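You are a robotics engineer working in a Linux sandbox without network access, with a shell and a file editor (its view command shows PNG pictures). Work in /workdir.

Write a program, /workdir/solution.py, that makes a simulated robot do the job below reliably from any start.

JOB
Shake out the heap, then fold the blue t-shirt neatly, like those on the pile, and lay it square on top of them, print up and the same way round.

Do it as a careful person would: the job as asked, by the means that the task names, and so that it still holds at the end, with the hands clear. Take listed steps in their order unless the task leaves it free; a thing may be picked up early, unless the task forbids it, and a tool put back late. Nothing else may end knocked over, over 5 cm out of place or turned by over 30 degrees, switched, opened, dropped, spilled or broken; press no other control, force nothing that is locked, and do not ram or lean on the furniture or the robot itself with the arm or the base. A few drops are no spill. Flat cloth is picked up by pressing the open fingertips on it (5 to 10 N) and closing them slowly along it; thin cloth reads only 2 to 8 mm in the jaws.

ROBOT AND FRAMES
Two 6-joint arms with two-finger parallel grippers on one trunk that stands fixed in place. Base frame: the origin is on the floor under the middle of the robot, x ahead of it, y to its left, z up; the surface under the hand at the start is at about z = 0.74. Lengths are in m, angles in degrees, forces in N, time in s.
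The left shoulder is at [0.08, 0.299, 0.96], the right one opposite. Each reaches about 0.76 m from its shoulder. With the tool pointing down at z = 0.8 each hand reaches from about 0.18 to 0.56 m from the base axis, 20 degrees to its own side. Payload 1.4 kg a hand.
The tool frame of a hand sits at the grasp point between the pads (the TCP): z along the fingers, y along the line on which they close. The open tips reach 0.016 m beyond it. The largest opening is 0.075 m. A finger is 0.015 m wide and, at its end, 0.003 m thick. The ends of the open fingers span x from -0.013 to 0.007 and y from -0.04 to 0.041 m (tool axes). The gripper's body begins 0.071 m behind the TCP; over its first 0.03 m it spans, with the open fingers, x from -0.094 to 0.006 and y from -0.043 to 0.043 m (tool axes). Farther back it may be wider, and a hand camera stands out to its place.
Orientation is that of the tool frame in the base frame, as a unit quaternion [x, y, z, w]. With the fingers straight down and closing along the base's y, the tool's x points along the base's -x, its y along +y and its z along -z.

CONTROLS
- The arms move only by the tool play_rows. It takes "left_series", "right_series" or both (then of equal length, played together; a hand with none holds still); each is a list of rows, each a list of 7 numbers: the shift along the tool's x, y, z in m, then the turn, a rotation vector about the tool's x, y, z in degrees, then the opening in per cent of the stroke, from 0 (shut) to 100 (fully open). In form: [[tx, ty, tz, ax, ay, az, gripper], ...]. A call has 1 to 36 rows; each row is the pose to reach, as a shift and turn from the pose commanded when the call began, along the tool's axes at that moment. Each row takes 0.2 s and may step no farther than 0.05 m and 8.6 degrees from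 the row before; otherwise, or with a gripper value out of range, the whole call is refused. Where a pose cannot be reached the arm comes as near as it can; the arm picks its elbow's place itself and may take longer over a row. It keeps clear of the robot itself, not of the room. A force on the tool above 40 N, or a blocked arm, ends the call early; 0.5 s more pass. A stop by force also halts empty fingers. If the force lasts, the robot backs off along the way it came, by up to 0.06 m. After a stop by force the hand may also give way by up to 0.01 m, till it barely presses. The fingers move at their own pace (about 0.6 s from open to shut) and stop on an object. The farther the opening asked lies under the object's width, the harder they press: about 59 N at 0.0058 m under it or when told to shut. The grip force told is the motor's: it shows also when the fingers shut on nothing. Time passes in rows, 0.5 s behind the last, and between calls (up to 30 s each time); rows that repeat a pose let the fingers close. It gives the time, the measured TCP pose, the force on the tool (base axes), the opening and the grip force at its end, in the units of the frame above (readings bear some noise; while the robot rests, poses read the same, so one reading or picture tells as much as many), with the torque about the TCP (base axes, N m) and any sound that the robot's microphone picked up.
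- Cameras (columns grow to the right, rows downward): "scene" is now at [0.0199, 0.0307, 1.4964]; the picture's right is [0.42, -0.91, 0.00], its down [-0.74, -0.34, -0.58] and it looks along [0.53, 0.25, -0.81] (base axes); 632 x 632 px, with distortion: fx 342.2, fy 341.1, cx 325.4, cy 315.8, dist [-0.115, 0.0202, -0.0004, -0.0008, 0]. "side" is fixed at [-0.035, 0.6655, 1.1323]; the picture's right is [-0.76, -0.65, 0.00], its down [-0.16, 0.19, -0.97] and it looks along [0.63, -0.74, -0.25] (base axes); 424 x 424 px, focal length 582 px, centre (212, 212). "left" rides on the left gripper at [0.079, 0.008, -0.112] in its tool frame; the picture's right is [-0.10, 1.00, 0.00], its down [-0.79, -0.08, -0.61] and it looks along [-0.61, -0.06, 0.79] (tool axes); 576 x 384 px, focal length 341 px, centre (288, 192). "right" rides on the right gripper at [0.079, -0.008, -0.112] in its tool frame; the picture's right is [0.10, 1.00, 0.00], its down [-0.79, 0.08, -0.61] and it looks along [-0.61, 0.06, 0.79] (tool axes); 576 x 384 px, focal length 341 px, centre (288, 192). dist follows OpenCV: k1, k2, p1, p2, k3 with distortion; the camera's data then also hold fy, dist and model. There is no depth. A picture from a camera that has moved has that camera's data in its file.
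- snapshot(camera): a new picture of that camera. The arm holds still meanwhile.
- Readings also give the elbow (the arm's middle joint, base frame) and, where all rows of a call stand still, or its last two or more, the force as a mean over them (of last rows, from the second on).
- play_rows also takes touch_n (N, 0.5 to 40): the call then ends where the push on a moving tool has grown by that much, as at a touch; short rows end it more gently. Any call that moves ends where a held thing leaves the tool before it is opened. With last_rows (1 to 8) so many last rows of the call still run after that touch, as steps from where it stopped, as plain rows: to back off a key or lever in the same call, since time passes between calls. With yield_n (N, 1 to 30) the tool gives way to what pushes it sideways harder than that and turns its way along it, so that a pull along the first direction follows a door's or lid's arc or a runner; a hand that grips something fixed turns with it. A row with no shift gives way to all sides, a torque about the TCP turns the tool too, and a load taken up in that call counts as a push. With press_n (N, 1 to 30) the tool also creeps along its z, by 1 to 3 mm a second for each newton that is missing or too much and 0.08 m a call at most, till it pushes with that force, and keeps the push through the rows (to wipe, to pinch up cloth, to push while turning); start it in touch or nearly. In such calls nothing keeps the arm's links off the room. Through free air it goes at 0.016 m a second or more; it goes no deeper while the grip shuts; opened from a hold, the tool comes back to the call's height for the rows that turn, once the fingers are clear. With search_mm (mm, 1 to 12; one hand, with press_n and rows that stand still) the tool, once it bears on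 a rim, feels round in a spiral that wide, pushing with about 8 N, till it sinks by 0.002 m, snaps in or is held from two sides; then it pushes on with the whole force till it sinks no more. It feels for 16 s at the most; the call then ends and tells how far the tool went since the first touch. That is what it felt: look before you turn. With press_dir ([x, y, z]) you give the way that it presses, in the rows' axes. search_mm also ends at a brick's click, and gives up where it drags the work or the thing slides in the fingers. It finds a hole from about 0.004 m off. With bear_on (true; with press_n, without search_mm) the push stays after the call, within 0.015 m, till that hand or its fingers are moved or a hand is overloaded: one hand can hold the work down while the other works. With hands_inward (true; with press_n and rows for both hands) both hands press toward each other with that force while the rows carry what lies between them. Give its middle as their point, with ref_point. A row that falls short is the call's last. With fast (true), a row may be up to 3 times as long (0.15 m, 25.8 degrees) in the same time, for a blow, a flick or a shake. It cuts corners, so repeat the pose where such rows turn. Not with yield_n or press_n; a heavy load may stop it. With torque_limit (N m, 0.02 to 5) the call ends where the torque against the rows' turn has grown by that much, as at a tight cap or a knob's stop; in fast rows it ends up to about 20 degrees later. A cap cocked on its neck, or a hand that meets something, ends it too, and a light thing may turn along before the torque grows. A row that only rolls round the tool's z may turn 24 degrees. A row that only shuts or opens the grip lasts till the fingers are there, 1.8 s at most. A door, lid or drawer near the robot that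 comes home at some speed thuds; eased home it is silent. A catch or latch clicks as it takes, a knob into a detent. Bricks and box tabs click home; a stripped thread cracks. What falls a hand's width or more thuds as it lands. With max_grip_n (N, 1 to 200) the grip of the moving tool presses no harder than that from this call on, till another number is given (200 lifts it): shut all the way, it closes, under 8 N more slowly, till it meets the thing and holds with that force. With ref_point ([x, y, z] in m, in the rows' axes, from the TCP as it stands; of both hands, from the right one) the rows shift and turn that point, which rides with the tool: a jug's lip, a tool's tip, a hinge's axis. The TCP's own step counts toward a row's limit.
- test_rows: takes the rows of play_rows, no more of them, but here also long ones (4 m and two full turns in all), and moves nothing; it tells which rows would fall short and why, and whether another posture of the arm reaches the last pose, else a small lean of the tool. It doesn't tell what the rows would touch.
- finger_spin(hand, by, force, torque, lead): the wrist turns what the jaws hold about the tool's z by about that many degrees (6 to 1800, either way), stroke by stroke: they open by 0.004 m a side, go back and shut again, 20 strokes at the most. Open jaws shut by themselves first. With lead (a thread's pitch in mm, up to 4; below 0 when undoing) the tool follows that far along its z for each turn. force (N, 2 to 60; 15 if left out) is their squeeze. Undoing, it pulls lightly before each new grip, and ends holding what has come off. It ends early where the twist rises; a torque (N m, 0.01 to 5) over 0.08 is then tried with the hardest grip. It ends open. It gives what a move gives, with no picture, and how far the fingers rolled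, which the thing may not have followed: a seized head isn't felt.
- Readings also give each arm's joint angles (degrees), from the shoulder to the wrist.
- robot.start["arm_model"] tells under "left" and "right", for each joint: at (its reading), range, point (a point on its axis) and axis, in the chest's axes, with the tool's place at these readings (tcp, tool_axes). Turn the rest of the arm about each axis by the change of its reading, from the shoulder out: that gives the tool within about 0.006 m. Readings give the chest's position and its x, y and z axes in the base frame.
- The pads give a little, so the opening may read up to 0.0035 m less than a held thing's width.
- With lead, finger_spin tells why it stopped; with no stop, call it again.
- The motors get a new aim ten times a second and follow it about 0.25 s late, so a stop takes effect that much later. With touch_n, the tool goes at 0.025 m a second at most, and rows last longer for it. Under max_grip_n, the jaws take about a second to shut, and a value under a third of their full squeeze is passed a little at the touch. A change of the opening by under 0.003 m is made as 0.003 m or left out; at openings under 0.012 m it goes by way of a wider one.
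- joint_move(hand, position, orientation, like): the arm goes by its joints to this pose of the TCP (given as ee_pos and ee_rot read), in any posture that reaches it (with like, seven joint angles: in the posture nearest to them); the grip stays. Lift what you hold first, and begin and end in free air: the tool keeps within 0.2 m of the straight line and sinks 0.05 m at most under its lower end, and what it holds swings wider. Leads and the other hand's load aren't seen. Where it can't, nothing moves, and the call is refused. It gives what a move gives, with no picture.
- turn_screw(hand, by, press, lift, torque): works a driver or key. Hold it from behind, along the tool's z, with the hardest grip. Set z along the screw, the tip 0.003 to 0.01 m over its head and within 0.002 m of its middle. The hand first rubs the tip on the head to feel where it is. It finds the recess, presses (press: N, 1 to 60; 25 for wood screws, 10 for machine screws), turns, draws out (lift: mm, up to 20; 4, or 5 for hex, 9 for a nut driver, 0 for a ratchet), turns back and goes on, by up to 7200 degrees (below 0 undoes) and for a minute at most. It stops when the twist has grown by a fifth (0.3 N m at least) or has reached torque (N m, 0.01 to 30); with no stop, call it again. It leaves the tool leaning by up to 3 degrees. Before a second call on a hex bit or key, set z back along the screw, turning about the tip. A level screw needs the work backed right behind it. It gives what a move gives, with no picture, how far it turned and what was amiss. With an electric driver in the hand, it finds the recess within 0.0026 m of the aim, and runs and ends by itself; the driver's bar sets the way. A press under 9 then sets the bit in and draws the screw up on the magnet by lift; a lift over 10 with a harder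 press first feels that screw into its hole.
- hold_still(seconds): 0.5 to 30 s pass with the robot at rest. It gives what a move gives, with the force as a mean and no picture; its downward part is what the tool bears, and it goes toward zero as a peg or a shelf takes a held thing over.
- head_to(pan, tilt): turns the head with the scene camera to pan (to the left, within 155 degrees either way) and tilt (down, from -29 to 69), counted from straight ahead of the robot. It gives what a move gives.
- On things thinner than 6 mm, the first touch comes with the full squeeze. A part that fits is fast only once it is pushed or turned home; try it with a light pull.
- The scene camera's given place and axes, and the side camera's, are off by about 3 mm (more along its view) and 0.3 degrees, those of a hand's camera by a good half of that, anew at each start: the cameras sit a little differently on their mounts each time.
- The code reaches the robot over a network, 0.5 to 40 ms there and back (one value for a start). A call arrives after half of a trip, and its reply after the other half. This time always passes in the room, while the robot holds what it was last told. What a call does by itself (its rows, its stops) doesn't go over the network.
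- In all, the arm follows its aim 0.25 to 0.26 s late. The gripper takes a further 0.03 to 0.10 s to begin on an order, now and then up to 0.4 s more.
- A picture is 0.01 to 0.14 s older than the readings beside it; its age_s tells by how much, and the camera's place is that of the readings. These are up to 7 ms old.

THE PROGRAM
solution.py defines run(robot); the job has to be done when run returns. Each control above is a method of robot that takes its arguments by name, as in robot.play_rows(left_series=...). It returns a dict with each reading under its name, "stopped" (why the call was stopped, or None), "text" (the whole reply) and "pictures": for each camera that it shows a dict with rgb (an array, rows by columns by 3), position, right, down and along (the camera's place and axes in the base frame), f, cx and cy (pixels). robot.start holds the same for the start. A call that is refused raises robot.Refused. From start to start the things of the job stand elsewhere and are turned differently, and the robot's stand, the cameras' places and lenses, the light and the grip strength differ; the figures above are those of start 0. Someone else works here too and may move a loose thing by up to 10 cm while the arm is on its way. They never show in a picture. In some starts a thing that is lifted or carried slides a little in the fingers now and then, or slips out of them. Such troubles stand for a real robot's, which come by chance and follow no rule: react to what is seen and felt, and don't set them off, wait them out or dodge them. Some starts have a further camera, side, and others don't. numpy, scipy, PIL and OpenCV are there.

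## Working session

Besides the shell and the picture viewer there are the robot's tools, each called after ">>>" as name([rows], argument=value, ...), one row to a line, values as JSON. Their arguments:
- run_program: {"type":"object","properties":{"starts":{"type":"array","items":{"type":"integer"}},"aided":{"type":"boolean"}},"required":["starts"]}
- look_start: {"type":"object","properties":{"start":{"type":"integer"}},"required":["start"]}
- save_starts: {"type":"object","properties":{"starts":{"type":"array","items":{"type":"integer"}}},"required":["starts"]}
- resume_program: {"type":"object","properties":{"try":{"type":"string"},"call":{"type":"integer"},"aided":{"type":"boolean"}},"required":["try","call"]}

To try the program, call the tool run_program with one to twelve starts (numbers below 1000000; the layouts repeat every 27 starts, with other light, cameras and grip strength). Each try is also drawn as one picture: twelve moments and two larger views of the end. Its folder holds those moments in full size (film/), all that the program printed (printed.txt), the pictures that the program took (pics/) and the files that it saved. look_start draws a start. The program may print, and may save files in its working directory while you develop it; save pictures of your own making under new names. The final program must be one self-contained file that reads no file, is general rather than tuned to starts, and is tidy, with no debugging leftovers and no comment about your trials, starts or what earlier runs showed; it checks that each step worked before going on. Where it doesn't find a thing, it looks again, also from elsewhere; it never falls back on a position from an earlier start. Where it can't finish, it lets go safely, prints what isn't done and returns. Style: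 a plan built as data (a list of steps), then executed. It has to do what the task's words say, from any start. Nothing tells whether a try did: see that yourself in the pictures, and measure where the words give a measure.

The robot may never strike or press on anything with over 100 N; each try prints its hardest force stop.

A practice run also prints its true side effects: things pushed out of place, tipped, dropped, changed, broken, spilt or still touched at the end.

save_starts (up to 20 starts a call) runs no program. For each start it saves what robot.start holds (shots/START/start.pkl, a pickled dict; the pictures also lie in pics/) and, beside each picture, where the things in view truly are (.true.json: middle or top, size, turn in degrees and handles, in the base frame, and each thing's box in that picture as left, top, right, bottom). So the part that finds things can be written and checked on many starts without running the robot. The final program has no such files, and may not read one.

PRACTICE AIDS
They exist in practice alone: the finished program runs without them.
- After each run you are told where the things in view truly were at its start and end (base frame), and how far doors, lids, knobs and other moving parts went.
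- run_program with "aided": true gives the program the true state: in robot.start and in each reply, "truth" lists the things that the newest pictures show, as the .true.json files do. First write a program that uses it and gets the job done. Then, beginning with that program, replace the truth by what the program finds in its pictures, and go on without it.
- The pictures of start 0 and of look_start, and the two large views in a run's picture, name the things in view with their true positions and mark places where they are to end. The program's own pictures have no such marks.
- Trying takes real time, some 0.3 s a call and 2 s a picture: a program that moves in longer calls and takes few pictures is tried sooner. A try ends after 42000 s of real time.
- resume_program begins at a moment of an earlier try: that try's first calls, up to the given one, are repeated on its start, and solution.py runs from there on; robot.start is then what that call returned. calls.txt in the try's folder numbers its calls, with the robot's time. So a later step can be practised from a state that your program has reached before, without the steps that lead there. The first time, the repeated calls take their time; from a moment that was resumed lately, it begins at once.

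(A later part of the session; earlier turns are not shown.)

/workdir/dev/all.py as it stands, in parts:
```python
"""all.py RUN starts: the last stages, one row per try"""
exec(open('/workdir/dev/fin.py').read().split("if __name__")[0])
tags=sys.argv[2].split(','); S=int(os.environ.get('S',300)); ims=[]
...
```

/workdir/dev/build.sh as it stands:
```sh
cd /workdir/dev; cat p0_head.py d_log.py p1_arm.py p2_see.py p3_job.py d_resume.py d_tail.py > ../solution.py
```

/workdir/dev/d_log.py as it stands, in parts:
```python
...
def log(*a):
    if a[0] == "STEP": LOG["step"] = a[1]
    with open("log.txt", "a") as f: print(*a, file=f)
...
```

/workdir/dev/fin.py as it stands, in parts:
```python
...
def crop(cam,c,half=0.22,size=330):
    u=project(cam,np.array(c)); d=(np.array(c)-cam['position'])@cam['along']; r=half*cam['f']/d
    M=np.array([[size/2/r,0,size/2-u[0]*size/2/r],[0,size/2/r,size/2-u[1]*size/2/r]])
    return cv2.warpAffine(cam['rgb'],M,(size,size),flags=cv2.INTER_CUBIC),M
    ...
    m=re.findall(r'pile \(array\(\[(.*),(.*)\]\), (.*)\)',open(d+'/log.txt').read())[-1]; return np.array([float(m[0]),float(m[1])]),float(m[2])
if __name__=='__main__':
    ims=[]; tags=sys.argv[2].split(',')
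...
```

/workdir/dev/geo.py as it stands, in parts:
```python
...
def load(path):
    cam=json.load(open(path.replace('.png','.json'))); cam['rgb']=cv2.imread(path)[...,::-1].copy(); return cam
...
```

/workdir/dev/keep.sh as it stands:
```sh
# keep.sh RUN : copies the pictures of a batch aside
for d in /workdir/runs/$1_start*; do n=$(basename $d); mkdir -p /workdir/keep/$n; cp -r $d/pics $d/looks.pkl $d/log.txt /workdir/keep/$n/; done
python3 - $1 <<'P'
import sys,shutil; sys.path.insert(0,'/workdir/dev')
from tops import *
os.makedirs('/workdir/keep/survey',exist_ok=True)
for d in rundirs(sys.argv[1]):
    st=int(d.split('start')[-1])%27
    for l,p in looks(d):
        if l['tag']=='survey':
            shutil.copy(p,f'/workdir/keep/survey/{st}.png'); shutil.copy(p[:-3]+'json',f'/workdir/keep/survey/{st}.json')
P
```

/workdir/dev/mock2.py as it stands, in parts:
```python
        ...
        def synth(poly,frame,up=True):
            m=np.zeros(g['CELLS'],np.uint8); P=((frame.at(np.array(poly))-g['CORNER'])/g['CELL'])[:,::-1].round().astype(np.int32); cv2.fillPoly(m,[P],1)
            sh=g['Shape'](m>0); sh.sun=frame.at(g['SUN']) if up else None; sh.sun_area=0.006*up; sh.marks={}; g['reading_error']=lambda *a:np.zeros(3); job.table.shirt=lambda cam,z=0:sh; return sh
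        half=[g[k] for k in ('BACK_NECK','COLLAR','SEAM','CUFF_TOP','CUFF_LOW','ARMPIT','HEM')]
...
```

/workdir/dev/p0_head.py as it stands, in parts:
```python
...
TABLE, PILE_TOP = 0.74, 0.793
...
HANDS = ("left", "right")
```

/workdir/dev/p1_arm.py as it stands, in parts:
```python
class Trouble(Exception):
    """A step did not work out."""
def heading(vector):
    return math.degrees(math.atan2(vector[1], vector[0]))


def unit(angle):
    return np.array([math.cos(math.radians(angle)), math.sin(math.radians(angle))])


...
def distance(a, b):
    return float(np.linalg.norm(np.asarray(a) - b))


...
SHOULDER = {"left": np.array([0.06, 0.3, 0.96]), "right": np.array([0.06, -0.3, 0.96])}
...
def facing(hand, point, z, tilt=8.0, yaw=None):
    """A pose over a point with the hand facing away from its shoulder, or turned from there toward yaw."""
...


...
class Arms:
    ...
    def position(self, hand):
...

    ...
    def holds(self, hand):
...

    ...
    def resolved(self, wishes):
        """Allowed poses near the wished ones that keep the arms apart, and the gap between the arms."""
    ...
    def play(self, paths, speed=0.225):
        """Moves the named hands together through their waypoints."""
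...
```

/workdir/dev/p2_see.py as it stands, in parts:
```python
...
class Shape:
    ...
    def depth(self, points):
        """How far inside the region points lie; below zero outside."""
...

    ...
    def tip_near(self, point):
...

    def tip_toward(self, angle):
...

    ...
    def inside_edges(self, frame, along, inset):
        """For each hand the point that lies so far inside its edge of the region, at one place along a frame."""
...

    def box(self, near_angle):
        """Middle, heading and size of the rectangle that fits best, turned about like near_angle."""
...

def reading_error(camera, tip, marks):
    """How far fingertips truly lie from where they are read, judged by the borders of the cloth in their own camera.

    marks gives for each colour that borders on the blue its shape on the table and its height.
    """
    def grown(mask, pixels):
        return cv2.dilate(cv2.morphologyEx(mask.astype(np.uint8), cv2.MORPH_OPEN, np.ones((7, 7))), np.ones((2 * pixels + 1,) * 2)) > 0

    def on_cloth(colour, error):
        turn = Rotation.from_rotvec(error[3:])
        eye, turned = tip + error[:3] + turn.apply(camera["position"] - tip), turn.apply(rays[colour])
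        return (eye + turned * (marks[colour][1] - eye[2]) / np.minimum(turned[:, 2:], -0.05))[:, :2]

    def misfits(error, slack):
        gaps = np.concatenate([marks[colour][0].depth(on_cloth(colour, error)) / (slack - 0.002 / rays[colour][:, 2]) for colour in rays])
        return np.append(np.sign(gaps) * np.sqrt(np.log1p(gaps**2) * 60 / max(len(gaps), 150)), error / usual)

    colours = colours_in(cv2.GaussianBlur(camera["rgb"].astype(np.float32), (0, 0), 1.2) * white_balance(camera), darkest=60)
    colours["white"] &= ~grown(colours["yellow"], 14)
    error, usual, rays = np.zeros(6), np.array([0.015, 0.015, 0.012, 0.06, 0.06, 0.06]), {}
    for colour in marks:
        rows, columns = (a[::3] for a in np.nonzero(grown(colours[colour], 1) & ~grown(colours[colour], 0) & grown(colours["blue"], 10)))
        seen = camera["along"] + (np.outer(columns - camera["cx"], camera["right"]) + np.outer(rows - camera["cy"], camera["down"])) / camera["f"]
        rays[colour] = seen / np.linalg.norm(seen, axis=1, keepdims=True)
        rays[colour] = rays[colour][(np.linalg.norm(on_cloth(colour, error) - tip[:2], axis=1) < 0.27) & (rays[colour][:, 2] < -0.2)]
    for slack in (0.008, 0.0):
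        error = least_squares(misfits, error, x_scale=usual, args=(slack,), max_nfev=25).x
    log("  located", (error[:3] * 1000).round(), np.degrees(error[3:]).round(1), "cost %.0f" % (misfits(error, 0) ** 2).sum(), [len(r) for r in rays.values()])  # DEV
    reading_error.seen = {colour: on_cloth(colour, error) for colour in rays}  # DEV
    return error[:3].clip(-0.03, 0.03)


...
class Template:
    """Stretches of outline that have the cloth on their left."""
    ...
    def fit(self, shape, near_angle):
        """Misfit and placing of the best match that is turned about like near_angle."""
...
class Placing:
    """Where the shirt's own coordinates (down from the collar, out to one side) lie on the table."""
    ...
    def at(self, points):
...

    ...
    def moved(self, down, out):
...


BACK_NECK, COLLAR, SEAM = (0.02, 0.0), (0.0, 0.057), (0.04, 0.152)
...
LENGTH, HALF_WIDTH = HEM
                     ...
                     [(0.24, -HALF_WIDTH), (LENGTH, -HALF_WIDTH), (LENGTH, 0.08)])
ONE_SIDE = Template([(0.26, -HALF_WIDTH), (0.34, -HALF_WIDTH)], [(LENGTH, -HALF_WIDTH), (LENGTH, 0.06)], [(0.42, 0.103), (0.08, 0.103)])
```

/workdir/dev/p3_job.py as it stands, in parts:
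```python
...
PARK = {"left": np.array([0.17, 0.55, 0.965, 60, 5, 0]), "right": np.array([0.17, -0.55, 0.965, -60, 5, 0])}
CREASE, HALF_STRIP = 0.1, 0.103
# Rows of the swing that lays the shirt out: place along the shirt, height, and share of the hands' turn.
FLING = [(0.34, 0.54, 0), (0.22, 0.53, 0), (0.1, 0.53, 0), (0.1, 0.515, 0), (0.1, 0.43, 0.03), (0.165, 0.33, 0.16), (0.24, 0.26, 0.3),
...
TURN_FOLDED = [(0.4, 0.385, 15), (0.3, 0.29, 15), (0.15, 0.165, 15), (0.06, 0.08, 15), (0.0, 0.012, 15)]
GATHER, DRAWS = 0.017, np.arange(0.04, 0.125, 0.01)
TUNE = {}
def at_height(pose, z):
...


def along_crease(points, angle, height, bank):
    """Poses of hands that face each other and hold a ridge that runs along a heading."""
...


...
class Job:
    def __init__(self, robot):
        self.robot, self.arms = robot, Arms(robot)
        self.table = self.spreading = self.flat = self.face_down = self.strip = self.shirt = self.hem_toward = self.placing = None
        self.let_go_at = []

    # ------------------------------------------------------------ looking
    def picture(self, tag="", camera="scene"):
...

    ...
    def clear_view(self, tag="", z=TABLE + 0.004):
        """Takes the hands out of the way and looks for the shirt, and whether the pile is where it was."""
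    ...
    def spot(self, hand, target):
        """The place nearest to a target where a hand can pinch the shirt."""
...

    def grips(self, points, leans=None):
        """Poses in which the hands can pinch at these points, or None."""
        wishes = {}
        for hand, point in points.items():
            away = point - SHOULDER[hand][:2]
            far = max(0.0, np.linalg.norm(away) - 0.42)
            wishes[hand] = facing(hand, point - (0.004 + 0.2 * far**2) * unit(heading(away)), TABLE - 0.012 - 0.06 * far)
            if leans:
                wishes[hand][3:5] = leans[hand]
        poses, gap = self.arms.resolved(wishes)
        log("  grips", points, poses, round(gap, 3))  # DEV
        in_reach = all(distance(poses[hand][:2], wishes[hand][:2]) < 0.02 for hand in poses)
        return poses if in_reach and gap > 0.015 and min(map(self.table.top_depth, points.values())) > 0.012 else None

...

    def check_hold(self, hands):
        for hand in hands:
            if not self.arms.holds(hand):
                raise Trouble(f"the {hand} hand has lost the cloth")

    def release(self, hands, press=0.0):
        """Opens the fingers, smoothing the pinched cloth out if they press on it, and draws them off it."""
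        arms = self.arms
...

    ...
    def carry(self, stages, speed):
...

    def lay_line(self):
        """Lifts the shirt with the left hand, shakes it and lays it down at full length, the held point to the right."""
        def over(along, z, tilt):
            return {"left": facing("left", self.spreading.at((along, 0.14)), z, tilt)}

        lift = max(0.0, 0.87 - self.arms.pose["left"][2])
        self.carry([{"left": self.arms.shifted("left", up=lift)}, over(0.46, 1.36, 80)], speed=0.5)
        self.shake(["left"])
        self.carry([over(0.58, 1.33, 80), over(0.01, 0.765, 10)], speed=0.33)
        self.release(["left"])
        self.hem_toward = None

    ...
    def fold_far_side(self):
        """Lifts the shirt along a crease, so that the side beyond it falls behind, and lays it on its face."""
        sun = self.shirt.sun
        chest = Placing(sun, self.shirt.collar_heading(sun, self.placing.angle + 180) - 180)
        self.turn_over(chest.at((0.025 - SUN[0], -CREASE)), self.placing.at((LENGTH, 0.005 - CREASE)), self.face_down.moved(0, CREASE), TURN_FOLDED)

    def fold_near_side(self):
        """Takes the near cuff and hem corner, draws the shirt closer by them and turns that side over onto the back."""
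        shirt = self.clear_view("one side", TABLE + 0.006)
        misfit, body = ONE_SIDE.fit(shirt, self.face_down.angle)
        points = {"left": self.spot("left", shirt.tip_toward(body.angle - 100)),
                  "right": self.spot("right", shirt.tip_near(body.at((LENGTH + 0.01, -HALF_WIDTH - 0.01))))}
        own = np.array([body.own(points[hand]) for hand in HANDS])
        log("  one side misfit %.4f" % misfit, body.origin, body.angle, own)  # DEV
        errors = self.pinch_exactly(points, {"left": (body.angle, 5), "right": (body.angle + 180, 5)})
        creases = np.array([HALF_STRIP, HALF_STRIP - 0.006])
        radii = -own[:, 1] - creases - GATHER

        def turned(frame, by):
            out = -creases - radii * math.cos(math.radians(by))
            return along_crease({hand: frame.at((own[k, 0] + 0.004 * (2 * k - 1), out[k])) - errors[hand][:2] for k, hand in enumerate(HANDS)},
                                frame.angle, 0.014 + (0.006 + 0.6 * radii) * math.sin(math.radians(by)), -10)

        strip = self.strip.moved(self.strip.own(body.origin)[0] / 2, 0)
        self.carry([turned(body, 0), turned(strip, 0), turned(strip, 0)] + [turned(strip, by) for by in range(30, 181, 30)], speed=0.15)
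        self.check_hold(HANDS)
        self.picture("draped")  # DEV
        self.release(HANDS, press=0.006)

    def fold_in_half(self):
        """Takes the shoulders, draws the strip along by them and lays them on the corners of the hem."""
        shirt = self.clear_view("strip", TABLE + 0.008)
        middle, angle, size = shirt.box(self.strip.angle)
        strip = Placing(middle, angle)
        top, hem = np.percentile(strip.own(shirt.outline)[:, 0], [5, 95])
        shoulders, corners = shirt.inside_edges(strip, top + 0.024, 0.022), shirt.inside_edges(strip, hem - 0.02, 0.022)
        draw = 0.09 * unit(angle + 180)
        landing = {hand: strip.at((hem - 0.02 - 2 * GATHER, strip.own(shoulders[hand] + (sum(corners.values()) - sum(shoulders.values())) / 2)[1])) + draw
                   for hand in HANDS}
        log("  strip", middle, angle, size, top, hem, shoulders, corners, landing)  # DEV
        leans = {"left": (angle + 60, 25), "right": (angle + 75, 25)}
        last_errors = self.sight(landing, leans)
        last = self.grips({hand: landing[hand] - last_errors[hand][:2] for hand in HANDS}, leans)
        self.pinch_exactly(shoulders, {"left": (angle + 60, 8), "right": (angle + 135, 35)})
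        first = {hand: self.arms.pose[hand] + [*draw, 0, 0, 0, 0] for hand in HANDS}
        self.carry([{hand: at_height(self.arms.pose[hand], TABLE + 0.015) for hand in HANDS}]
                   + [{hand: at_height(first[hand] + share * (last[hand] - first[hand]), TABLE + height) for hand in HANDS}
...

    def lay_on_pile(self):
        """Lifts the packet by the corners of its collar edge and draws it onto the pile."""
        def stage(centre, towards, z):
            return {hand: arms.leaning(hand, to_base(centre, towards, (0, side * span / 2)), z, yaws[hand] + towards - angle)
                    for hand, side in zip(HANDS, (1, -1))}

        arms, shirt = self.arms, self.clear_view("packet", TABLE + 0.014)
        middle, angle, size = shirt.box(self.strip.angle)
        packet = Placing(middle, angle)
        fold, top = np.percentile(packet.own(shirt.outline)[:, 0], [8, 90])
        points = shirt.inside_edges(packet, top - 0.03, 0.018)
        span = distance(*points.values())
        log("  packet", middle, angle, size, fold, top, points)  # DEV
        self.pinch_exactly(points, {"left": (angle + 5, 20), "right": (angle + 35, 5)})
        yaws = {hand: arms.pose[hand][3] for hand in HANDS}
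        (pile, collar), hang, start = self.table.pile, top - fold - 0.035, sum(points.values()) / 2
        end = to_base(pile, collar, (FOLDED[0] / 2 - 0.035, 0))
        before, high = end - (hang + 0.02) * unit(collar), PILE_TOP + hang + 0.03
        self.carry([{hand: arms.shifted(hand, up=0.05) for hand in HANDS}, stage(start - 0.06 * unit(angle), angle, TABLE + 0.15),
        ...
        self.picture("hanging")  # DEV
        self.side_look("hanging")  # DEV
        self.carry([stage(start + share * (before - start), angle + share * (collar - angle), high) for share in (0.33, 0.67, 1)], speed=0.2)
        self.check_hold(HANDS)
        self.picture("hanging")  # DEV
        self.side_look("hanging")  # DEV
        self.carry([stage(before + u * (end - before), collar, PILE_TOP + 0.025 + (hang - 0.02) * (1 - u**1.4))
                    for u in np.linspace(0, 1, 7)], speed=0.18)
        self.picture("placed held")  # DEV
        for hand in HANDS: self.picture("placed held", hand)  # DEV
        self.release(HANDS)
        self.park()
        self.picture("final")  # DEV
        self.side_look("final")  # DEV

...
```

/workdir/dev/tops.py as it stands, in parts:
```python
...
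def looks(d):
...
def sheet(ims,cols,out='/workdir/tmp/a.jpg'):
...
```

View /workdir/tmp/a.jpg

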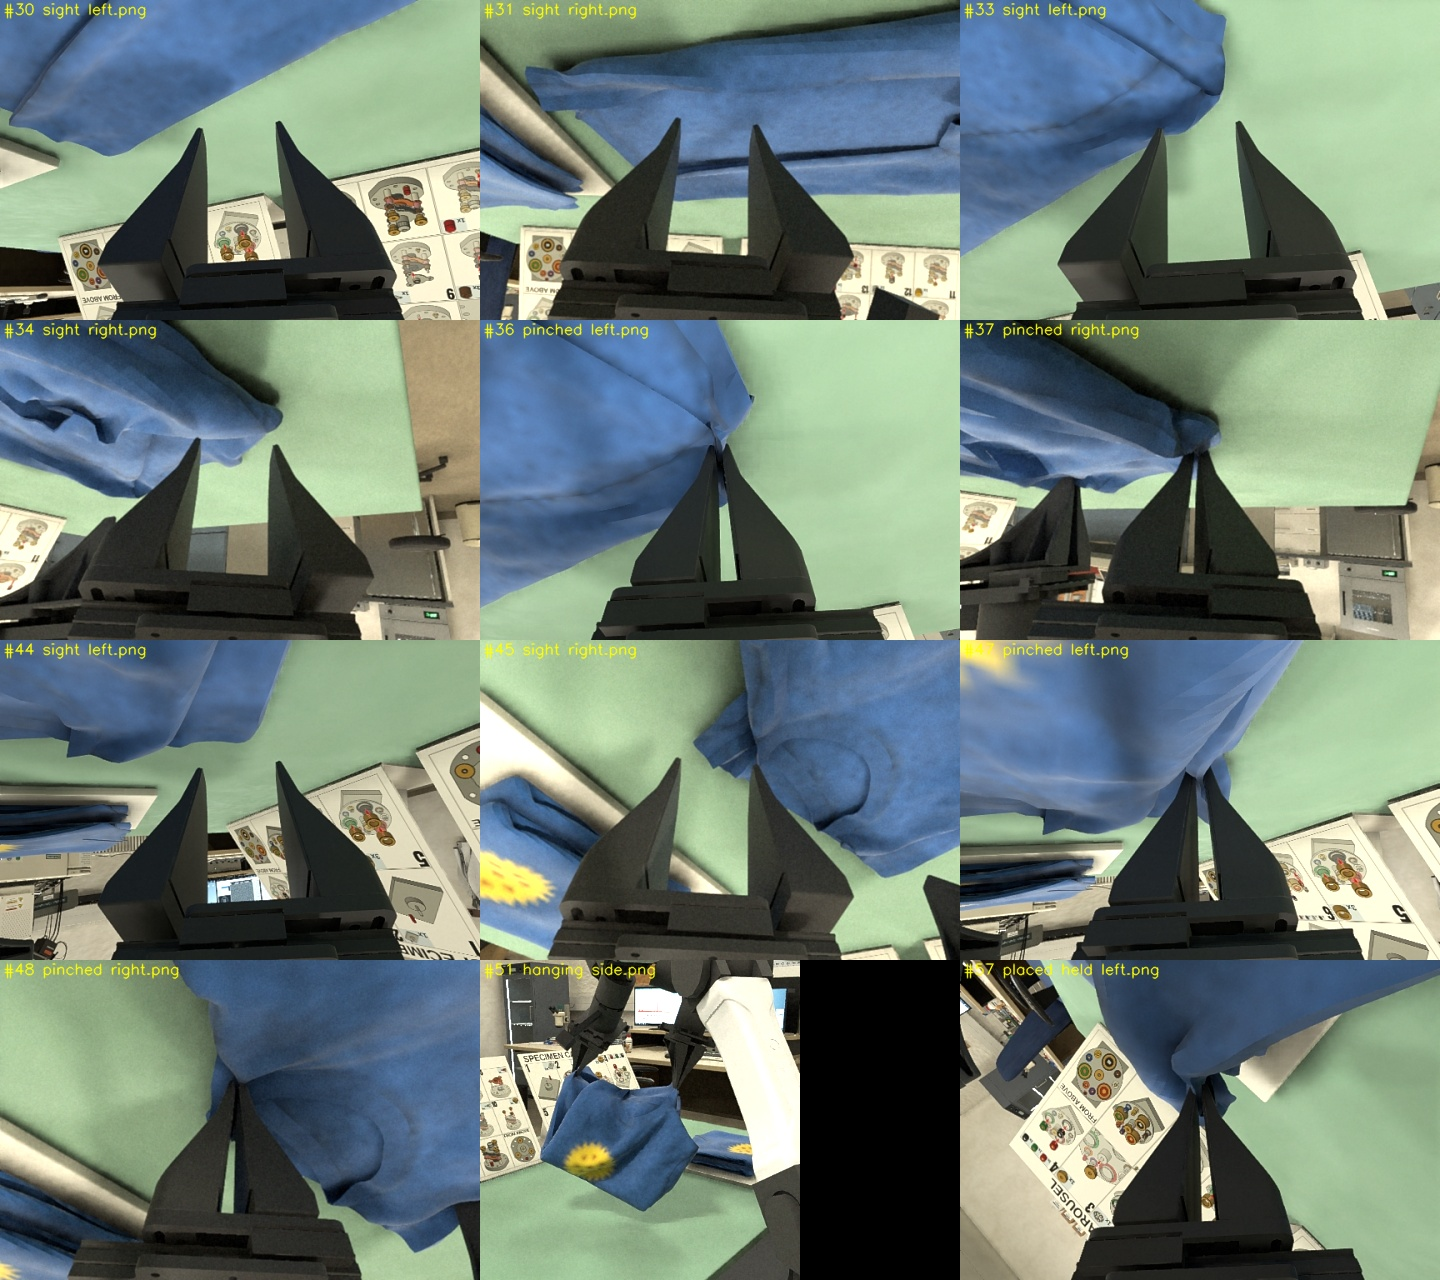

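```bash
cd /workdir && python3 - <<'E'
p='dev/p2_see.py'; s=open(p).read()
s=s.replace('''def reading_error(camera, tip, marks):
    """How far fingertips truly lie from where they are read, judged by the borders of the cloth in their own camera.
''','''def reading_error(camera, tip, marks, expected):
    """Shift and turn from where fingertips are read to where they truly lie, judged by the borders of the cloth in their own camera.
''')
s=s.replace('''max(len(gaps), 150)), error / usual)''','''max(len(gaps), 150)), (error - expected) / usual)''')
s=s.replace('''error, usual, rays = np.zeros(6), np.array([0.015, 0.015, 0.012, 0.06, 0.06, 0.06]), {}''','''error, usual, rays = expected, np.array([0.009, 0.009, 0.008, 0.03, 0.03, 0.03]), {}''')
s=s.replace('''        rays[colour] = rays[colour][(np.linalg.norm(on_cloth(colour, error) - tip[:2], axis=1) < 0.27) & (rays[colour][:, 2] < -0.2)]
''','''        places = on_cloth(colour, error)
        rays[colour] = rays[colour][(np.linalg.norm(places - tip[:2], axis=1) < 0.27) & (rays[colour][:, 2] < -0.2)
                                    & (np.abs(marks[colour][0].depth(places)) < 0.05)]
''')
s=s.replace('''    return error[:3].clip(-0.03, 0.03)''','''    return error.clip(-3.5 * usual, 3.5 * usual)''')
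s=s.replace('''ONE_SIDE = Template([(0.26, -HALF_WIDTH), (0.34, -HALF_WIDTH)], [(LENGTH, -HALF_WIDTH), (LENGTH, 0.06)], [(0.42, 0.103), (0.08, 0.103)])''',
'''CREASE = 0.1
ONE_SIDE = Template([(LENGTH, -0.08), (LENGTH, 0.08)], [(0.45, CREASE), (0.04, CREASE)], [COLLAR, BACK_NECK, (0.0, -0.057)])''')
open(p,'w').write(s)

p='dev/p3_job.py'; s=open(p).read()
s=s.replace('CREASE, HALF_STRIP = 0.1, 0.103\n','STRIP_WIDTH = 0.205\n')
s=s.replace('''        self.let_go_at = []
''','''        self.let_go_at, self.errors_seen = [], {hand: [np.zeros(6)] for hand in HANDS}
''')
a=s.index('    def grips('); b=s.index('    def check_hold')
s=s[:a]+'''    def grips(self, points, leans=None, errors=None):
        """Poses in which the hands can pinch at these points, or None."""
        wishes = {}
        for hand, point in points.items():
            away = point - SHOULDER[hand][:2]
            far = max(0.0, np.linalg.norm(away) - 0.42)
            wishes[hand] = facing(hand, point - (0.004 + 0.2 * far**2) * unit(heading(away)), TABLE - 0.012 - 0.06 * far)
            if leans:
                wishes[hand][3:5] = leans[hand]
            if errors:
                wishes[hand][:3] -= errors[hand] * [1, 1, 0.6]
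        poses, gap = self.arms.resolved(wishes)
        log("  grips", points, poses, round(gap, 3))  # DEV
        in_reach = all(distance(poses[hand][:2], wishes[hand][:2]) < 0.02 for hand in poses)
        return poses if in_reach and gap > 0.015 and min(map(self.table.top_depth, points.values())) > 0.012 else None

    def sight(self, points, leans):
        """Holds the hands just over points of the shirt; returns how far their cameras show them to be from their readings."""
        arms, middle = self.arms, np.mean(list(points.values()), axis=0)
        poses = self.grips({hand: point + 0.006 * unit(heading(point - middle)) for hand, point in points.items()}, leans)
        if poses is None:
            raise Trouble("the cloth is out of reach")
        arms.play({hand: [(at_height(poses[hand], z), 50) for z in (0.85, 0.81, 0.79)] + [(None, None)] for hand in poses}, speed=0.5)
        return {hand: self.sighted_error(hand, self.shirt.marks) for hand in poses}

    def sighted_error(self, hand, marks):
        """The error of a hand's reading; errors seen earlier, taken along and across its arm, serve as the first guess."""
        tip = self.arms.position(hand)
        swing = Rotation.from_euler("z", heading(tip - SHOULDER[hand]), degrees=True)
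        expected = swing.apply(np.median(self.errors_seen[hand], axis=0).reshape(2, 3)).ravel()
        error = reading_error(self.picture("sight", hand), tip, marks, expected)
        self.errors_seen[hand].append(swing.inv().apply(error.reshape(2, 3)).ravel())
        return error[:3]

    def pinch(self, points, leans=None, errors=None):
        """Presses the open fingertips on the cloth and closes them along it; a hand that misses tries farther in."""
        arms, middle = self.arms, self.shirt.points.mean(axis=0)
        for attempt in range(3):
            poses = self.grips(points, leans, errors)
            if poses is None:
                raise Trouble("the cloth is out of reach")
            if any(arms.pose[hand][2] > 0.8 for hand in poses):
                arms.play({hand: [(at_height(pose, z), 50) for z in (0.85, 0.81)] for hand, pose in poses.items()}, speed=0.5)
            arms.play({hand: [(at_height(pose, z), 50 + 15 * attempt) for z in (0.79, 0.77, 0.75, 0.737, pose[2] - 0.003 * attempt)]
                       + [(None, None), (None, 0)] for hand, pose in poses.items()})
            points = {hand: point + 0.016 * unit(heading(middle - point)) for hand, point in points.items() if not arms.holds(hand)}
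            if not points:
                return
            log("  MISS", list(points))  # DEV
        raise Trouble("the fingers catch no cloth")

    def pinch_exactly(self, points, leans):
        errors = self.sight(points, leans)
        self.pinch(points, leans, errors)
        for hand in points: self.picture("pinched", hand)  # DEV
        return errors

'''+s[b:]
s=s.replace('''    def lay_line(self):''','''    def catch_up(self):
        """Moves the hands on by what they trail their commands along the table."""
        arms = self.arms
        lag = {hand: (arms.pose[hand][:2] - arms.position(hand)[:2]).clip(-0.02, 0.02) for hand in HANDS}
        self.carry([{hand: arms.pose[hand] + [*lag[hand], 0, 0, 0, 0] for hand in HANDS}], speed=0.1)

    def lay_line(self):''')
a=s.index('    def fold_near_side('); b=s.index('    def lay_on_pile')
s=s[:a]+'''    def fold_near_side(self):
        """Takes the near cuff and hem corner, draws the shirt closer by them and turns that side over onto the back."""
        def stage(frame, own, height, bank):
            return along_crease({hand: frame.at(own[k]) - errors[hand][:2] for k, hand in enumerate(HANDS)}, frame.angle, height, bank)

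        arms, shirt = self.arms, self.clear_view("one side", TABLE + 0.006)
        misfit, body = ONE_SIDE.fit(shirt, self.face_down.angle)
        points = {"left": self.spot("left", shirt.tip_toward(body.angle - 100)),
                  "right": self.spot("right", shirt.tip_near(body.at((LENGTH + 0.01, -HALF_WIDTH - 0.01))))}
        own = np.array([body.own(points[hand]) for hand in HANDS])
        log("  one side misfit %.4f" % misfit, body.origin, body.angle, own)  # DEV
        errors = self.pinch_exactly(points, {"left": (body.angle, 5), "right": (body.angle + 180, 5)})
        self.carry([{hand: at_height(arms.pose[hand], TABLE + 0.014) for hand in HANDS},
                    stage(self.strip.moved(self.strip.own(body.origin)[0] / 2, 0), own, 0.014, -10)], speed=0.15)
        misfit, body = ONE_SIDE.fit(self.table.shirt(self.picture("drawn"), TABLE + 0.006), self.strip.angle)
        first = np.array([body.own((arms.position(hand) + errors[hand])[:2]) for hand in HANDS])
        last = first * [1, -1] + [0, 2 * (CREASE - STRIP_WIDTH)] + [[0.012, 0.0], [0.0, -0.012]]
        log("  drawn misfit %.4f" % misfit, body.origin, body.angle, first, last)  # DEV
        self.carry([stage(body, (first + last) / 2 + cos * (first - last) / 2, 0.016 + sin * (0.006 + 0.3 * (last - first)[:, 1]), 12 * cos - 22)
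                    for cos, sin in map(unit, range(30, 181, 30))], speed=0.15)
        self.catch_up()
        self.check_hold(HANDS)
        self.picture("draped")  # DEV
        self.release(HANDS)

    def fold_in_half(self):
        """Takes the shoulders, draws the strip taut by them and lays them on the corners of the hem."""
        arms, shirt = self.arms, self.clear_view("strip", TABLE + 0.008)
        middle, angle, size = shirt.box(self.strip.angle)
        strip, draw = Placing(middle, angle), 0.05 * unit(angle + 180)
        top, bottom = np.percentile(strip.own(shirt.outline)[:, 0], [5, 95])
        shoulders = shirt.inside_edges(strip, top + 0.026, 0.022)
        half = distance(*shirt.inside_edges(strip, bottom - 0.08, 0).values()) / 2
        log("  strip", middle, angle, size, top, bottom, shoulders, half)  # DEV
        leans = {"left": (angle + 65, 25), "right": (angle + 100, 15)}
        last_errors = self.sight(shirt.inside_edges(strip, bottom - 0.115, 0.03), leans)
        errors = self.pinch_exactly(shoulders, {"left": (angle + 65, 8), "right": (angle + 122, 35)})
        first = {hand: arms.pose[hand] + [*draw, 0, 0, 0, 0] for hand in HANDS}
        self.carry([{hand: at_height(poses[hand], TABLE + 0.022 - errors[hand][2]) for hand in HANDS} for poses in (arms.pose, first)], speed=0.15)
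        misfit, hem = Template([(-0.2, -half), (0, -half), (0, half), (-0.3, half)]).fit(self.table.shirt(self.picture("drawn"), TABLE + 0.008), angle)
        held = {hand: (arms.position(hand) + errors[hand])[:2] for hand in HANDS}
        log("  hem misfit %.4f" % misfit, hem.origin, hem.angle, [hem.own(held[hand]) for hand in HANDS], [strip.own(shoulders[hand]) for hand in HANDS])  # DEV
        landing = {hand: hem.at((-0.056, (hem.own(held[hand]) + strip.own(shoulders[hand]))[1] / 2)) for hand in HANDS}
        last = {hand: np.array([*landing[hand] - last_errors[hand][:2], 0, *leans[hand], 0]) for hand in HANDS}
        self.carry([{hand: at_height(first[hand] + share * (last[hand] - first[hand]), TABLE + height - last_errors[hand][2]) for hand in HANDS}
                    for share, height in ((0.1, 0.1), (0.3, 0.16), (0.5, 0.17), (0.7, 0.135), (0.9, 0.07), (1, 0.022))], speed=0.2)
        self.catch_up()
        self.check_hold(HANDS)
        self.picture("draped")  # DEV
        self.release(HANDS, press=0.008)

'''+s[b:]
s=s.replace('points = shirt.inside_edges(packet, top - 0.03, 0.018)','points = shirt.inside_edges(packet, top - 0.033, 0.022)')
s=s.replace('''        self.picture("placed held")  # DEV
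        for hand''','''        self.catch_up()
        self.picture("placed held")  # DEV
        for hand''')
s=s.replace("GATHER, DRAWS = 0.017, np.arange","DRAWS = np.arange")
s=s.replace("self.placing.at((LENGTH, 0.005 - CREASE))","self.placing.at((LENGTH, -0.005 - CREASE))")
open(p,'w').write(s)
p='dev/mock2.py'; s=open(p).read()
s=s.replace("lambda *a:np.zeros(3)","lambda *a:np.zeros(6)")
open(p,'w').write(s)
E
cat > dev/brief.sh <<'E'
# brief.sh RUNDIR... : the log without moves and truth
for d in "$@"; do echo "== $d"; grep -v "^      \|grips\|station\|^  #[0-9]* t=\|joint_move\|LOOK \(sight\|pinched\|survey\|draping\)" /workdir/runs/$d/log.txt | sed "s/'own_corners'://; s/'centre': \[[^]]*\], //; s/array//g; s/'lies_open'/o/; s/'top_z'/z/; s/\([0-9]\.[0-9][0-9][0-9][0-9]\)[0-9]*/\1/g" | tr -d "[]'()," | cut -c1-${W:-200}; done
E
sh dev/build.sh; python3 dev/mock2.py 0,3,8 | sed 's/ cpu[0-9.]*//g; s/survey ok 2s d0 a[0-9] g35 |//; s/ g35//g'
```

```text
0  0 far ok 16s d0 a70 | 0 near ok 16s d0 a53 | 0 half ok 17s d0 a18 | 0 pile ok 22s d0 a12 | down [0.49 0.35] -76.0 strip [0.41 0.33] -76.0 pile [ 0.49 -0.31] 4
3  3 far ok 16s d0 a70 | 3 near ok 17s d0 a54 | 3 half ok 17s d0 a15 | 3 pile ok 22s d0 a11 | down [0.48 0.36] -74.0 strip [0.4  0.34] -74.0 pile [ 0.48 -0.27] 11
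8  8 far ok 15s d12 a69 | 8 near ok 18s d6 a60 | 8 half ok 17s d0 a12 | 8 pile ok 23s d0 a18 | down [0.43 0.41] -68.0 strip [0.36 0.38] -68.0 pile [ 0.7  -0.13] 34
```

>>> resume_program(try="017_start0", call=50, aided=true)

```text
start 0: the program ran to its end; ended at 172 s after 69 calls; force stops 0; side effects: none; picture: runs/022_start0/film.png
truly, at the start (base frame, m): blue t-shirt middle [0.52, 0.261, 0.775], its own corners (two of the hem, then the upper outer ends) [[0.525, 0.341, 0.742], [0.543, 0.266, 0.741], [0.422, 0.244, 0.741], [0.593, 0.322, 0.743]], the middle of its top edge [0.467, 0.17, 0.741], 17% lying open; folded blue t-shirt middle [0.491, -0.302, 0.783], turned -86.0 degrees; folded blue t-shirt middle [0.485, -0.297, 0.762], turned -89.0 degrees
truly, at the end (base frame, m): blue t-shirt middle [0.486, -0.317, 0.813], its own corners (two of the hem, then the upper outer ends) [[0.422, -0.253, 0.802], [0.6, -0.34, 0.803], [0.452, -0.348, 0.823], [0.474, -0.266, 0.827]], the middle of its top edge [0.616, -0.292, 0.789], 26% lying open; folded blue t-shirt middle [0.49, -0.3, 0.783], turned -85.0 degrees; folded blue t-shirt middle [0.483, -0.295, 0.762], turned -88.0 degrees; shirt board middle [0.481, -0.301, 0.746], turned -87.0 degrees
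```

```bash
cd /workdir; sh dev/keep.sh 022; S=400 C=4 python3 dev/all.py 022 "one side,drawn,draped,strip,packet,hanging:side,placed held,final,final:side" 0; sh dev/brief.sh 022_start0
```

```text
== 022_start0
STEP find the table and the pile t 96.6
  pile  0.491 -0.309 4.3010
  #5 LOOK flat {z: 0.769  0.352 -0.163 0.742 0.633 -0.11 0.759 0.633 0.254 0.761 0.242 0.195 0.707 o: 0.85 neck: 0.482 0.3 0.742}
  flat misfit 0.0045 area 0.161 sun 0.0060 0.451 0.3   -85.0 0.173 0.013
STEP fold its far side in t 98.1
  collar match 0.77 turn -6
  located 3. 3. 2.  0.3  0.3 -1.4 cost 73 352 45 0
  located  -3. -18.  -3. -0.8  1.5 -2.6 cost 20 107 0 0
STEP fold its near side in t 113.8
  #17 LOOK one side {z: 0.761  0.623 -0.094 0.753 0.454 -0.128 0.744 0.264 0.22 0.741 0.453 0.258 0.751 o: 0.72 neck: 0.508 0.36 0.742}
  one side misfit 0.0036 0.502 0.364 -78.8  0.11  -0.244
  0.453 -0.128
  located  7.  1. -1. -0.3 -0.7 -1.8 cost 24 154
  located  -5. -15.  -5. -0.9  2.3 -3.4 cost 15 166
  #25 LOOK drawn {z: 0.766  0.558 -0.12 0.756 0.398 -0.152 0.747 0.207 0.181 0.751 0.375 0.223 0.751 o: 0.72 neck: 0.42 0.33 0.742}
  drawn misfit 0.0061 0.411 0.369 -76.0  0.142 -0.241
  0.488 -0.133  0.154  0.031
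  0.488 -0.089
  #28 LOOK draped {z: 0.779  0.556 -0.12 0.755 0.438 -0.142 0.76 0.479 0.233 0.762 0.382 0.218 0.756 o: 0.52 neck: 0.416 0.33 0.742}
STEP fold it in half t 130.6
  #31 LOOK strip {z: 0.77  0.556 -0.12 0.755 0.458 -0.14 0.76 0.488 0.225 0.764 0.38 0.218 0.754 o: 0.53 neck: 0.416 0.33 0.742}
  strip 0.468 0.098 -75.5 0.481 0.212 -0.2372 0.2376 {left: 0.496 0.323 right: 0.354 0.287} 0.1064
  located  6. -1. -3.  0.3  2.4 -0.2 cost 38 327
  located   5. -16.  -9. -1.4  3.9 -2.9 cost 7 306
  located  3.  1. -4.  0.7  0.3 -0.7 cost 13 201
  located   9. -15. -16. -4.1  1.8 -1.7 cost 11 151
  #42 LOOK drawn {z: 0.785  0.541 -0.075 0.755 0.454 -0.092 0.761 0.469 0.272 0.764 0.361 0.269 0.754 o: 0.52 neck: 0.403 0.377 0.743}
  hem misfit 0.0028  0.512 -0.085 -74.875 -0.45   0.089 -0.432 -0.063 -0.211  0.083 -0.211 -0.064
  #45 LOOK draped {z: 0.797  0.546 -0.078 0.756 0.459 -0.091 0.764 0.489 0.046 0.745 0.439 -0.002 0.752 o: 0.26 neck: 0.508 0.007 0.777}
STEP lay it on the pile t 148.9
  #48 LOOK packet {z: 0.786  0.545 -0.076 0.755 0.458 -0.093 0.759 0.485 0.047 0.745 0.434 -0.003 0.755 o: 0.27 neck: 0.514 -0.086 0.748}
  packet 0.484 0.017 -77.5 0.232 0.222 -0.1142 0.1105 {left:  0.588 -0.039 right:  0.422 -0.076}
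  located  11.  -4. -13. 3.  3.6 2.5 cost 80 185 0
  located   4. -16.  -3.  0.7  4.1 -1.4 cost 20 209 23
  #56 LOOK hanging {z: 1.014  0.474 -0.071 0.782 0.445 -0.005 0.966 0.478 0.06 0.86 0.532 0.071 0.873 o: 0.17 neck: 0.506 0.015 0.958}
  #57 LOOK hanging {z: 1.014  0.484 -0.061 0.765 0.444 -0.006 0.966 0.477 0.057 0.859 0.531 0.069 0.874 o: 0.18 neck: 0.506 0.016 0.958}
  #59 LOOK hanging {z: 1.023  0.396 -0.253 0.795 0.412 -0.36 0.989 0.353 -0.347 0.862 0.367 -0.272 0.89 o: 0.16 neck: 0.408 -0.296 0.982}
  #60 LOOK hanging {z: 1.024  0.396 -0.253 0.795 0.412 -0.36 0.99 0.354 -0.346 0.863 0.368 -0.272 0.891 o: 0.16 neck: 0.408 -0.296 0.982}
  #63 LOOK placed held {z: 0.863  0.426 -0.254 0.802 0.604 -0.345 0.807 0.453 -0.349 0.824 0.478 -0.27 0.829 o: 0.25 neck: 0.618 -0.292 0.831}
  #64 LOOK placed held {z: 0.863  0.426 -0.254 0.802 0.604 -0.345 0.807 0.453 -0.349 0.824 0.478 -0.269 0.829 o: 0.25 neck: 0.618 -0.292 0.831}
  #65 LOOK placed held {z: 0.863  0.426 -0.254 0.802 0.604 -0.345 0.807 0.453 -0.349 0.824 0.478 -0.27 0.829 o: 0.25 neck: 0.618 -0.292 0.831}
  #68 LOOK final {z: 0.845  0.422 -0.253 0.802 0.6 -0.34 0.803 0.452 -0.348 0.823 0.474 -0.266 0.827 o: 0.26 neck: 0.616 -0.292 0.789}
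  #69 LOOK final {z: 0.845  0.422 -0.253 0.802 0.6 -0.34 0.803 0.452 -0.348 0.823 0.474 -0.266 0.827 o: 0.26 neck: 0.616 -0.292 0.789}
END 172.2
```

View /workdir/tmp/a.jpg

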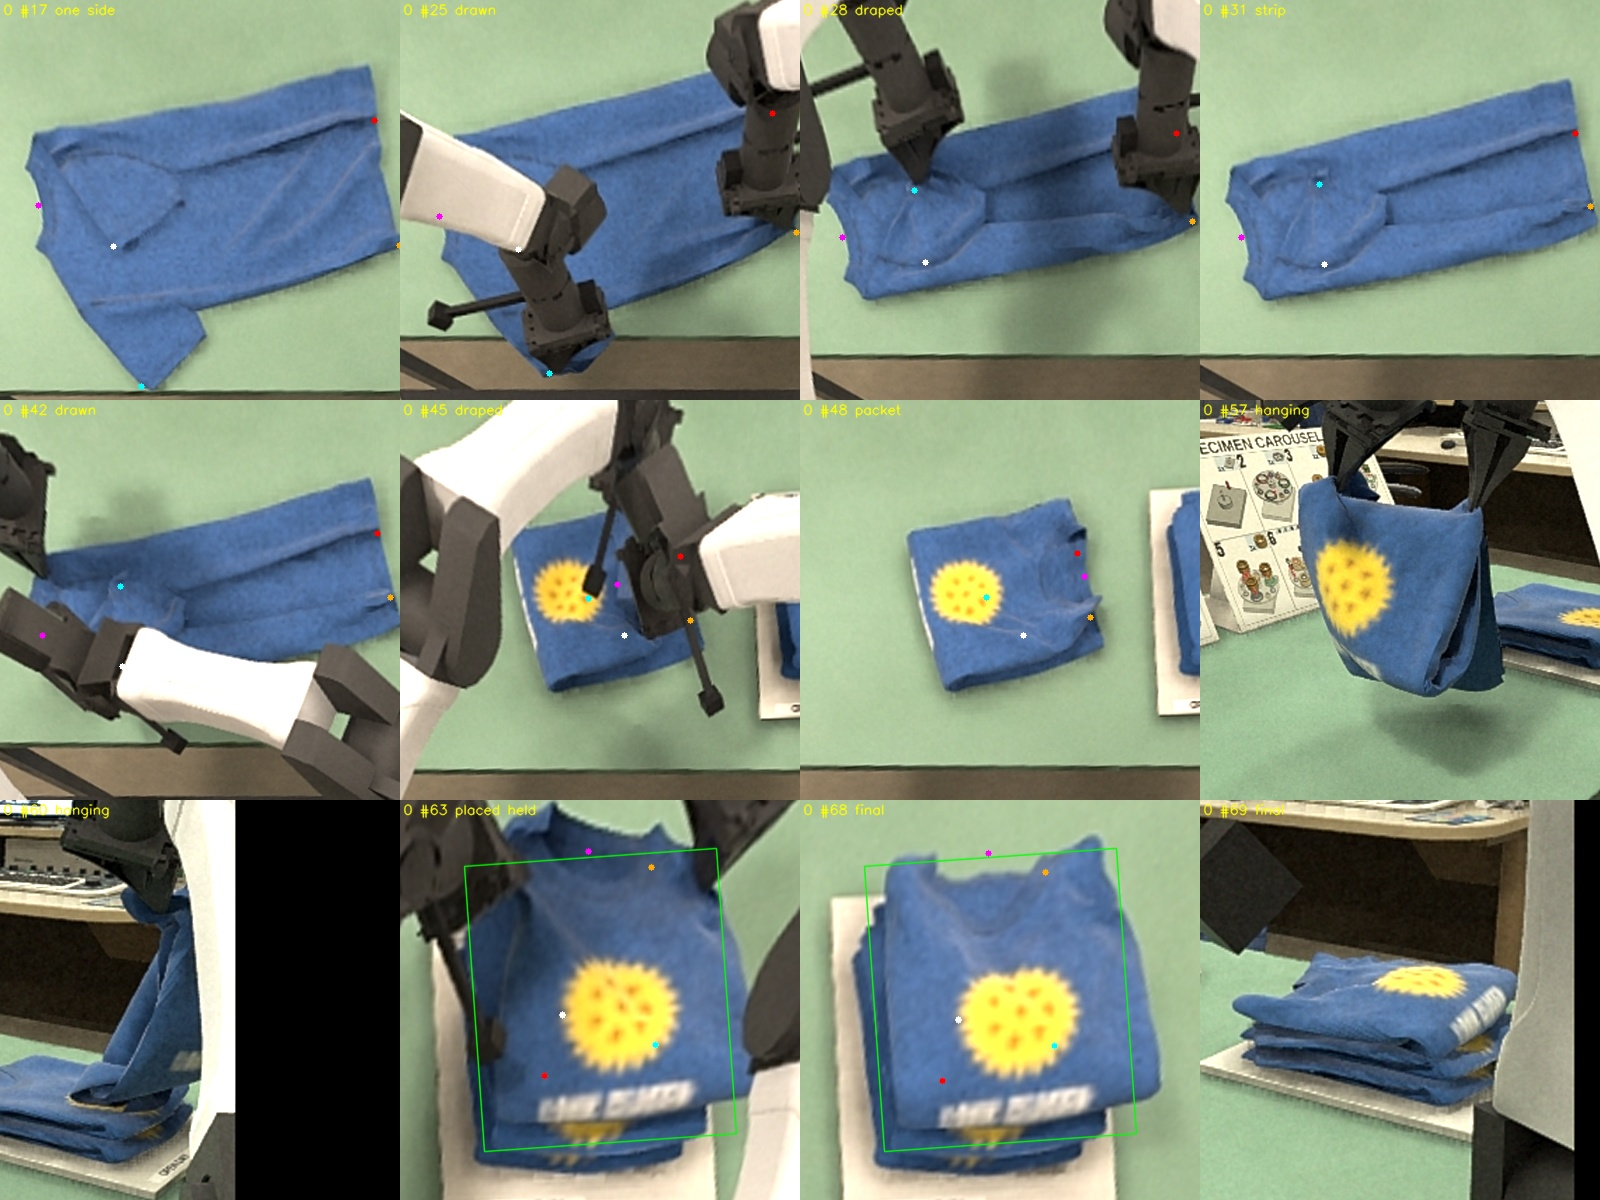

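```bash
cd /workdir && cat > dev/hands.py <<'E'
"""hands.py RUNDIR n n n: raw pictures by look number"""
exec(open('/workdir/dev/fin.py').read().split("if __name__")[0])
d='/workdir/runs/'+sys.argv[1]; ims=[]; W=int(os.environ.get('S',480)); H=W*2//3
for l,p in looks(d):
    if str(l['n']) in sys.argv[2:]:
        cam=load(p); im=cam['rgb']; t=[t for t in (l['truth'] or []) if t['name']=='blue t-shirt']
        if 'scene' in p or 'side' in p: im=crop(cam,t[0]['centre'] if t else [0.45,0,0.76],0.22,W)[0][(W-H)//2:(W-H)//2+H]
        else: im=cv2.resize(im,(W,H),interpolation=cv2.INTER_AREA)
        im=np.clip(im*1.35,0,255).astype(np.uint8); cv2.putText(im,f"#{l['n']} {l['tag']} {p.split('_')[-1]}",(3,14),0,0.5,(255,255,0),1,cv2.LINE_AA); ims.append(im)
sheet(ims,int(os.environ.get('C',3)))
E
python3 dev/hands.py 022_start0 39 40 48 50 51 53 54 64 65; grep -A2 "^  #\(38\|41\|43\|44\|49\|52\|55\|58\|61\|62\|66\) t=" runs/022_start0/log.txt | grep -v "^--"
```

```text
  #38 t=141.2 real=190 rows=7
      l [0.489 0.322 0.729] y-10 t8 b0 err=[ 6  3 14] F=[-1  0  4] w=2.0
      r [0.338 0.288 0.723] y46 t41 b0 err=[14 15 43] F=[-3 -9  6] w=3.3
  #41 t=142.7 real=207 rows=4
      l [0.476 0.37  0.766] y-10 t8 b0 err=[ 2  1 -9] F=[ 8  0 -3] w=2.0
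      r [0.326 0.337 0.778] y52 t50 b0 err=[ 4 -6 11] F=[ -3 -12   3] w=3.1
  #43 t=146.6 real=242 rows=16 gap=0.036
      l [ 0.574 -0.007  0.765] y-16 t28 b0 err=[-10   7   3] F=[-13   9  -1] w=2.0
      r [ 0.432 -0.031  0.771] y24 t33 b0 err=[ 0  3 12] F=[1 1 3] w=3.1
  #44 t=147.4 real=251 rows=1 gap=0.037
      l [ 0.585 -0.014  0.765] y-16 t31 b0 err=[-4  5 10] F=[-8  5  1] w=2.0
      r [ 0.432 -0.034  0.771] y24 t33 b0 err=[ 4  7 12] F=[1 2 3] w=3.1
  #49 t=154.2 real=279 rows=11 gap=0.055
      l [ 0.583 -0.031  0.79 ] y-66 t38 b0 err=[ 6  2 14] F=[ 3 -1  2] w=38.1
      r [ 0.413 -0.079  0.79 ] y-42 t5 b0 err=[ 3  2 13] F=[0 0 2] w=37.2
  #52 t=157.3 real=305 rows=7 gap=0.034
      l [ 0.566 -0.028  0.723] y-72 t35 b0 err=[ 8 -4 28] F=[1 0 6] w=5.5
      r [ 0.415 -0.062  0.73 ] y-42 t8 b0 err=[10  8 20] F=[-3 -2  6] w=3.1
  #55 t=159.9 real=335 rows=10 gap=0.035
      l [0.562 0.078 1.013] y-78 t23 b29 err=[ -5 -12 -20] F=[ 0  0 -4] w=5.3
      r [0.396 0.041 1.013] y-42 t1 b26 err=[  9  -3 -18] F=[ 2 -1 -2] w=2.9
  #58 t=163.9 real=375 rows=17 gap=0.045
      l [ 0.363 -0.233  1.013] y9 t14 b-42 err=[ 1  6 -7] F=[ 4 -6  3] w=5.1
      r [ 0.375 -0.403  1.013] y39 t6 b-10 err=[ 1  9 -5] F=[6 0 4] w=2.6
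  #61 t=167.4 real=414 rows=13
      l [ 0.572 -0.218  0.818] y9 t30 b-55 err=[-11  -1  -3] F=[-10   6   3] w=4.8
      r [ 0.585 -0.387  0.818] y39 t9 b-11 err=[-9  1  5] F=[-13   2   0] w=2.4
  #62 t=168.1 real=423 rows=1
      l [ 0.583 -0.216  0.818] y9 t30 b-55 err=[-3 -6 15] F=[-12  10   3] w=4.8
      r [ 0.594 -0.388  0.818] y39 t9 b-11 err=[-1 -2  8] F=[-14   1   0] w=2.4
  #66 t=169.9 real=441 rows=4
      l [ 0.556 -0.189  0.866] y9 t30 b-55 err=[ -4  -2 -14] F=[ 8 -8 -2] w=37.8
      r [ 0.583 -0.386  0.887] y39 t9 b-17 err=[ 0 -1  2] F=[ 9 -2  3] w=37.4
```

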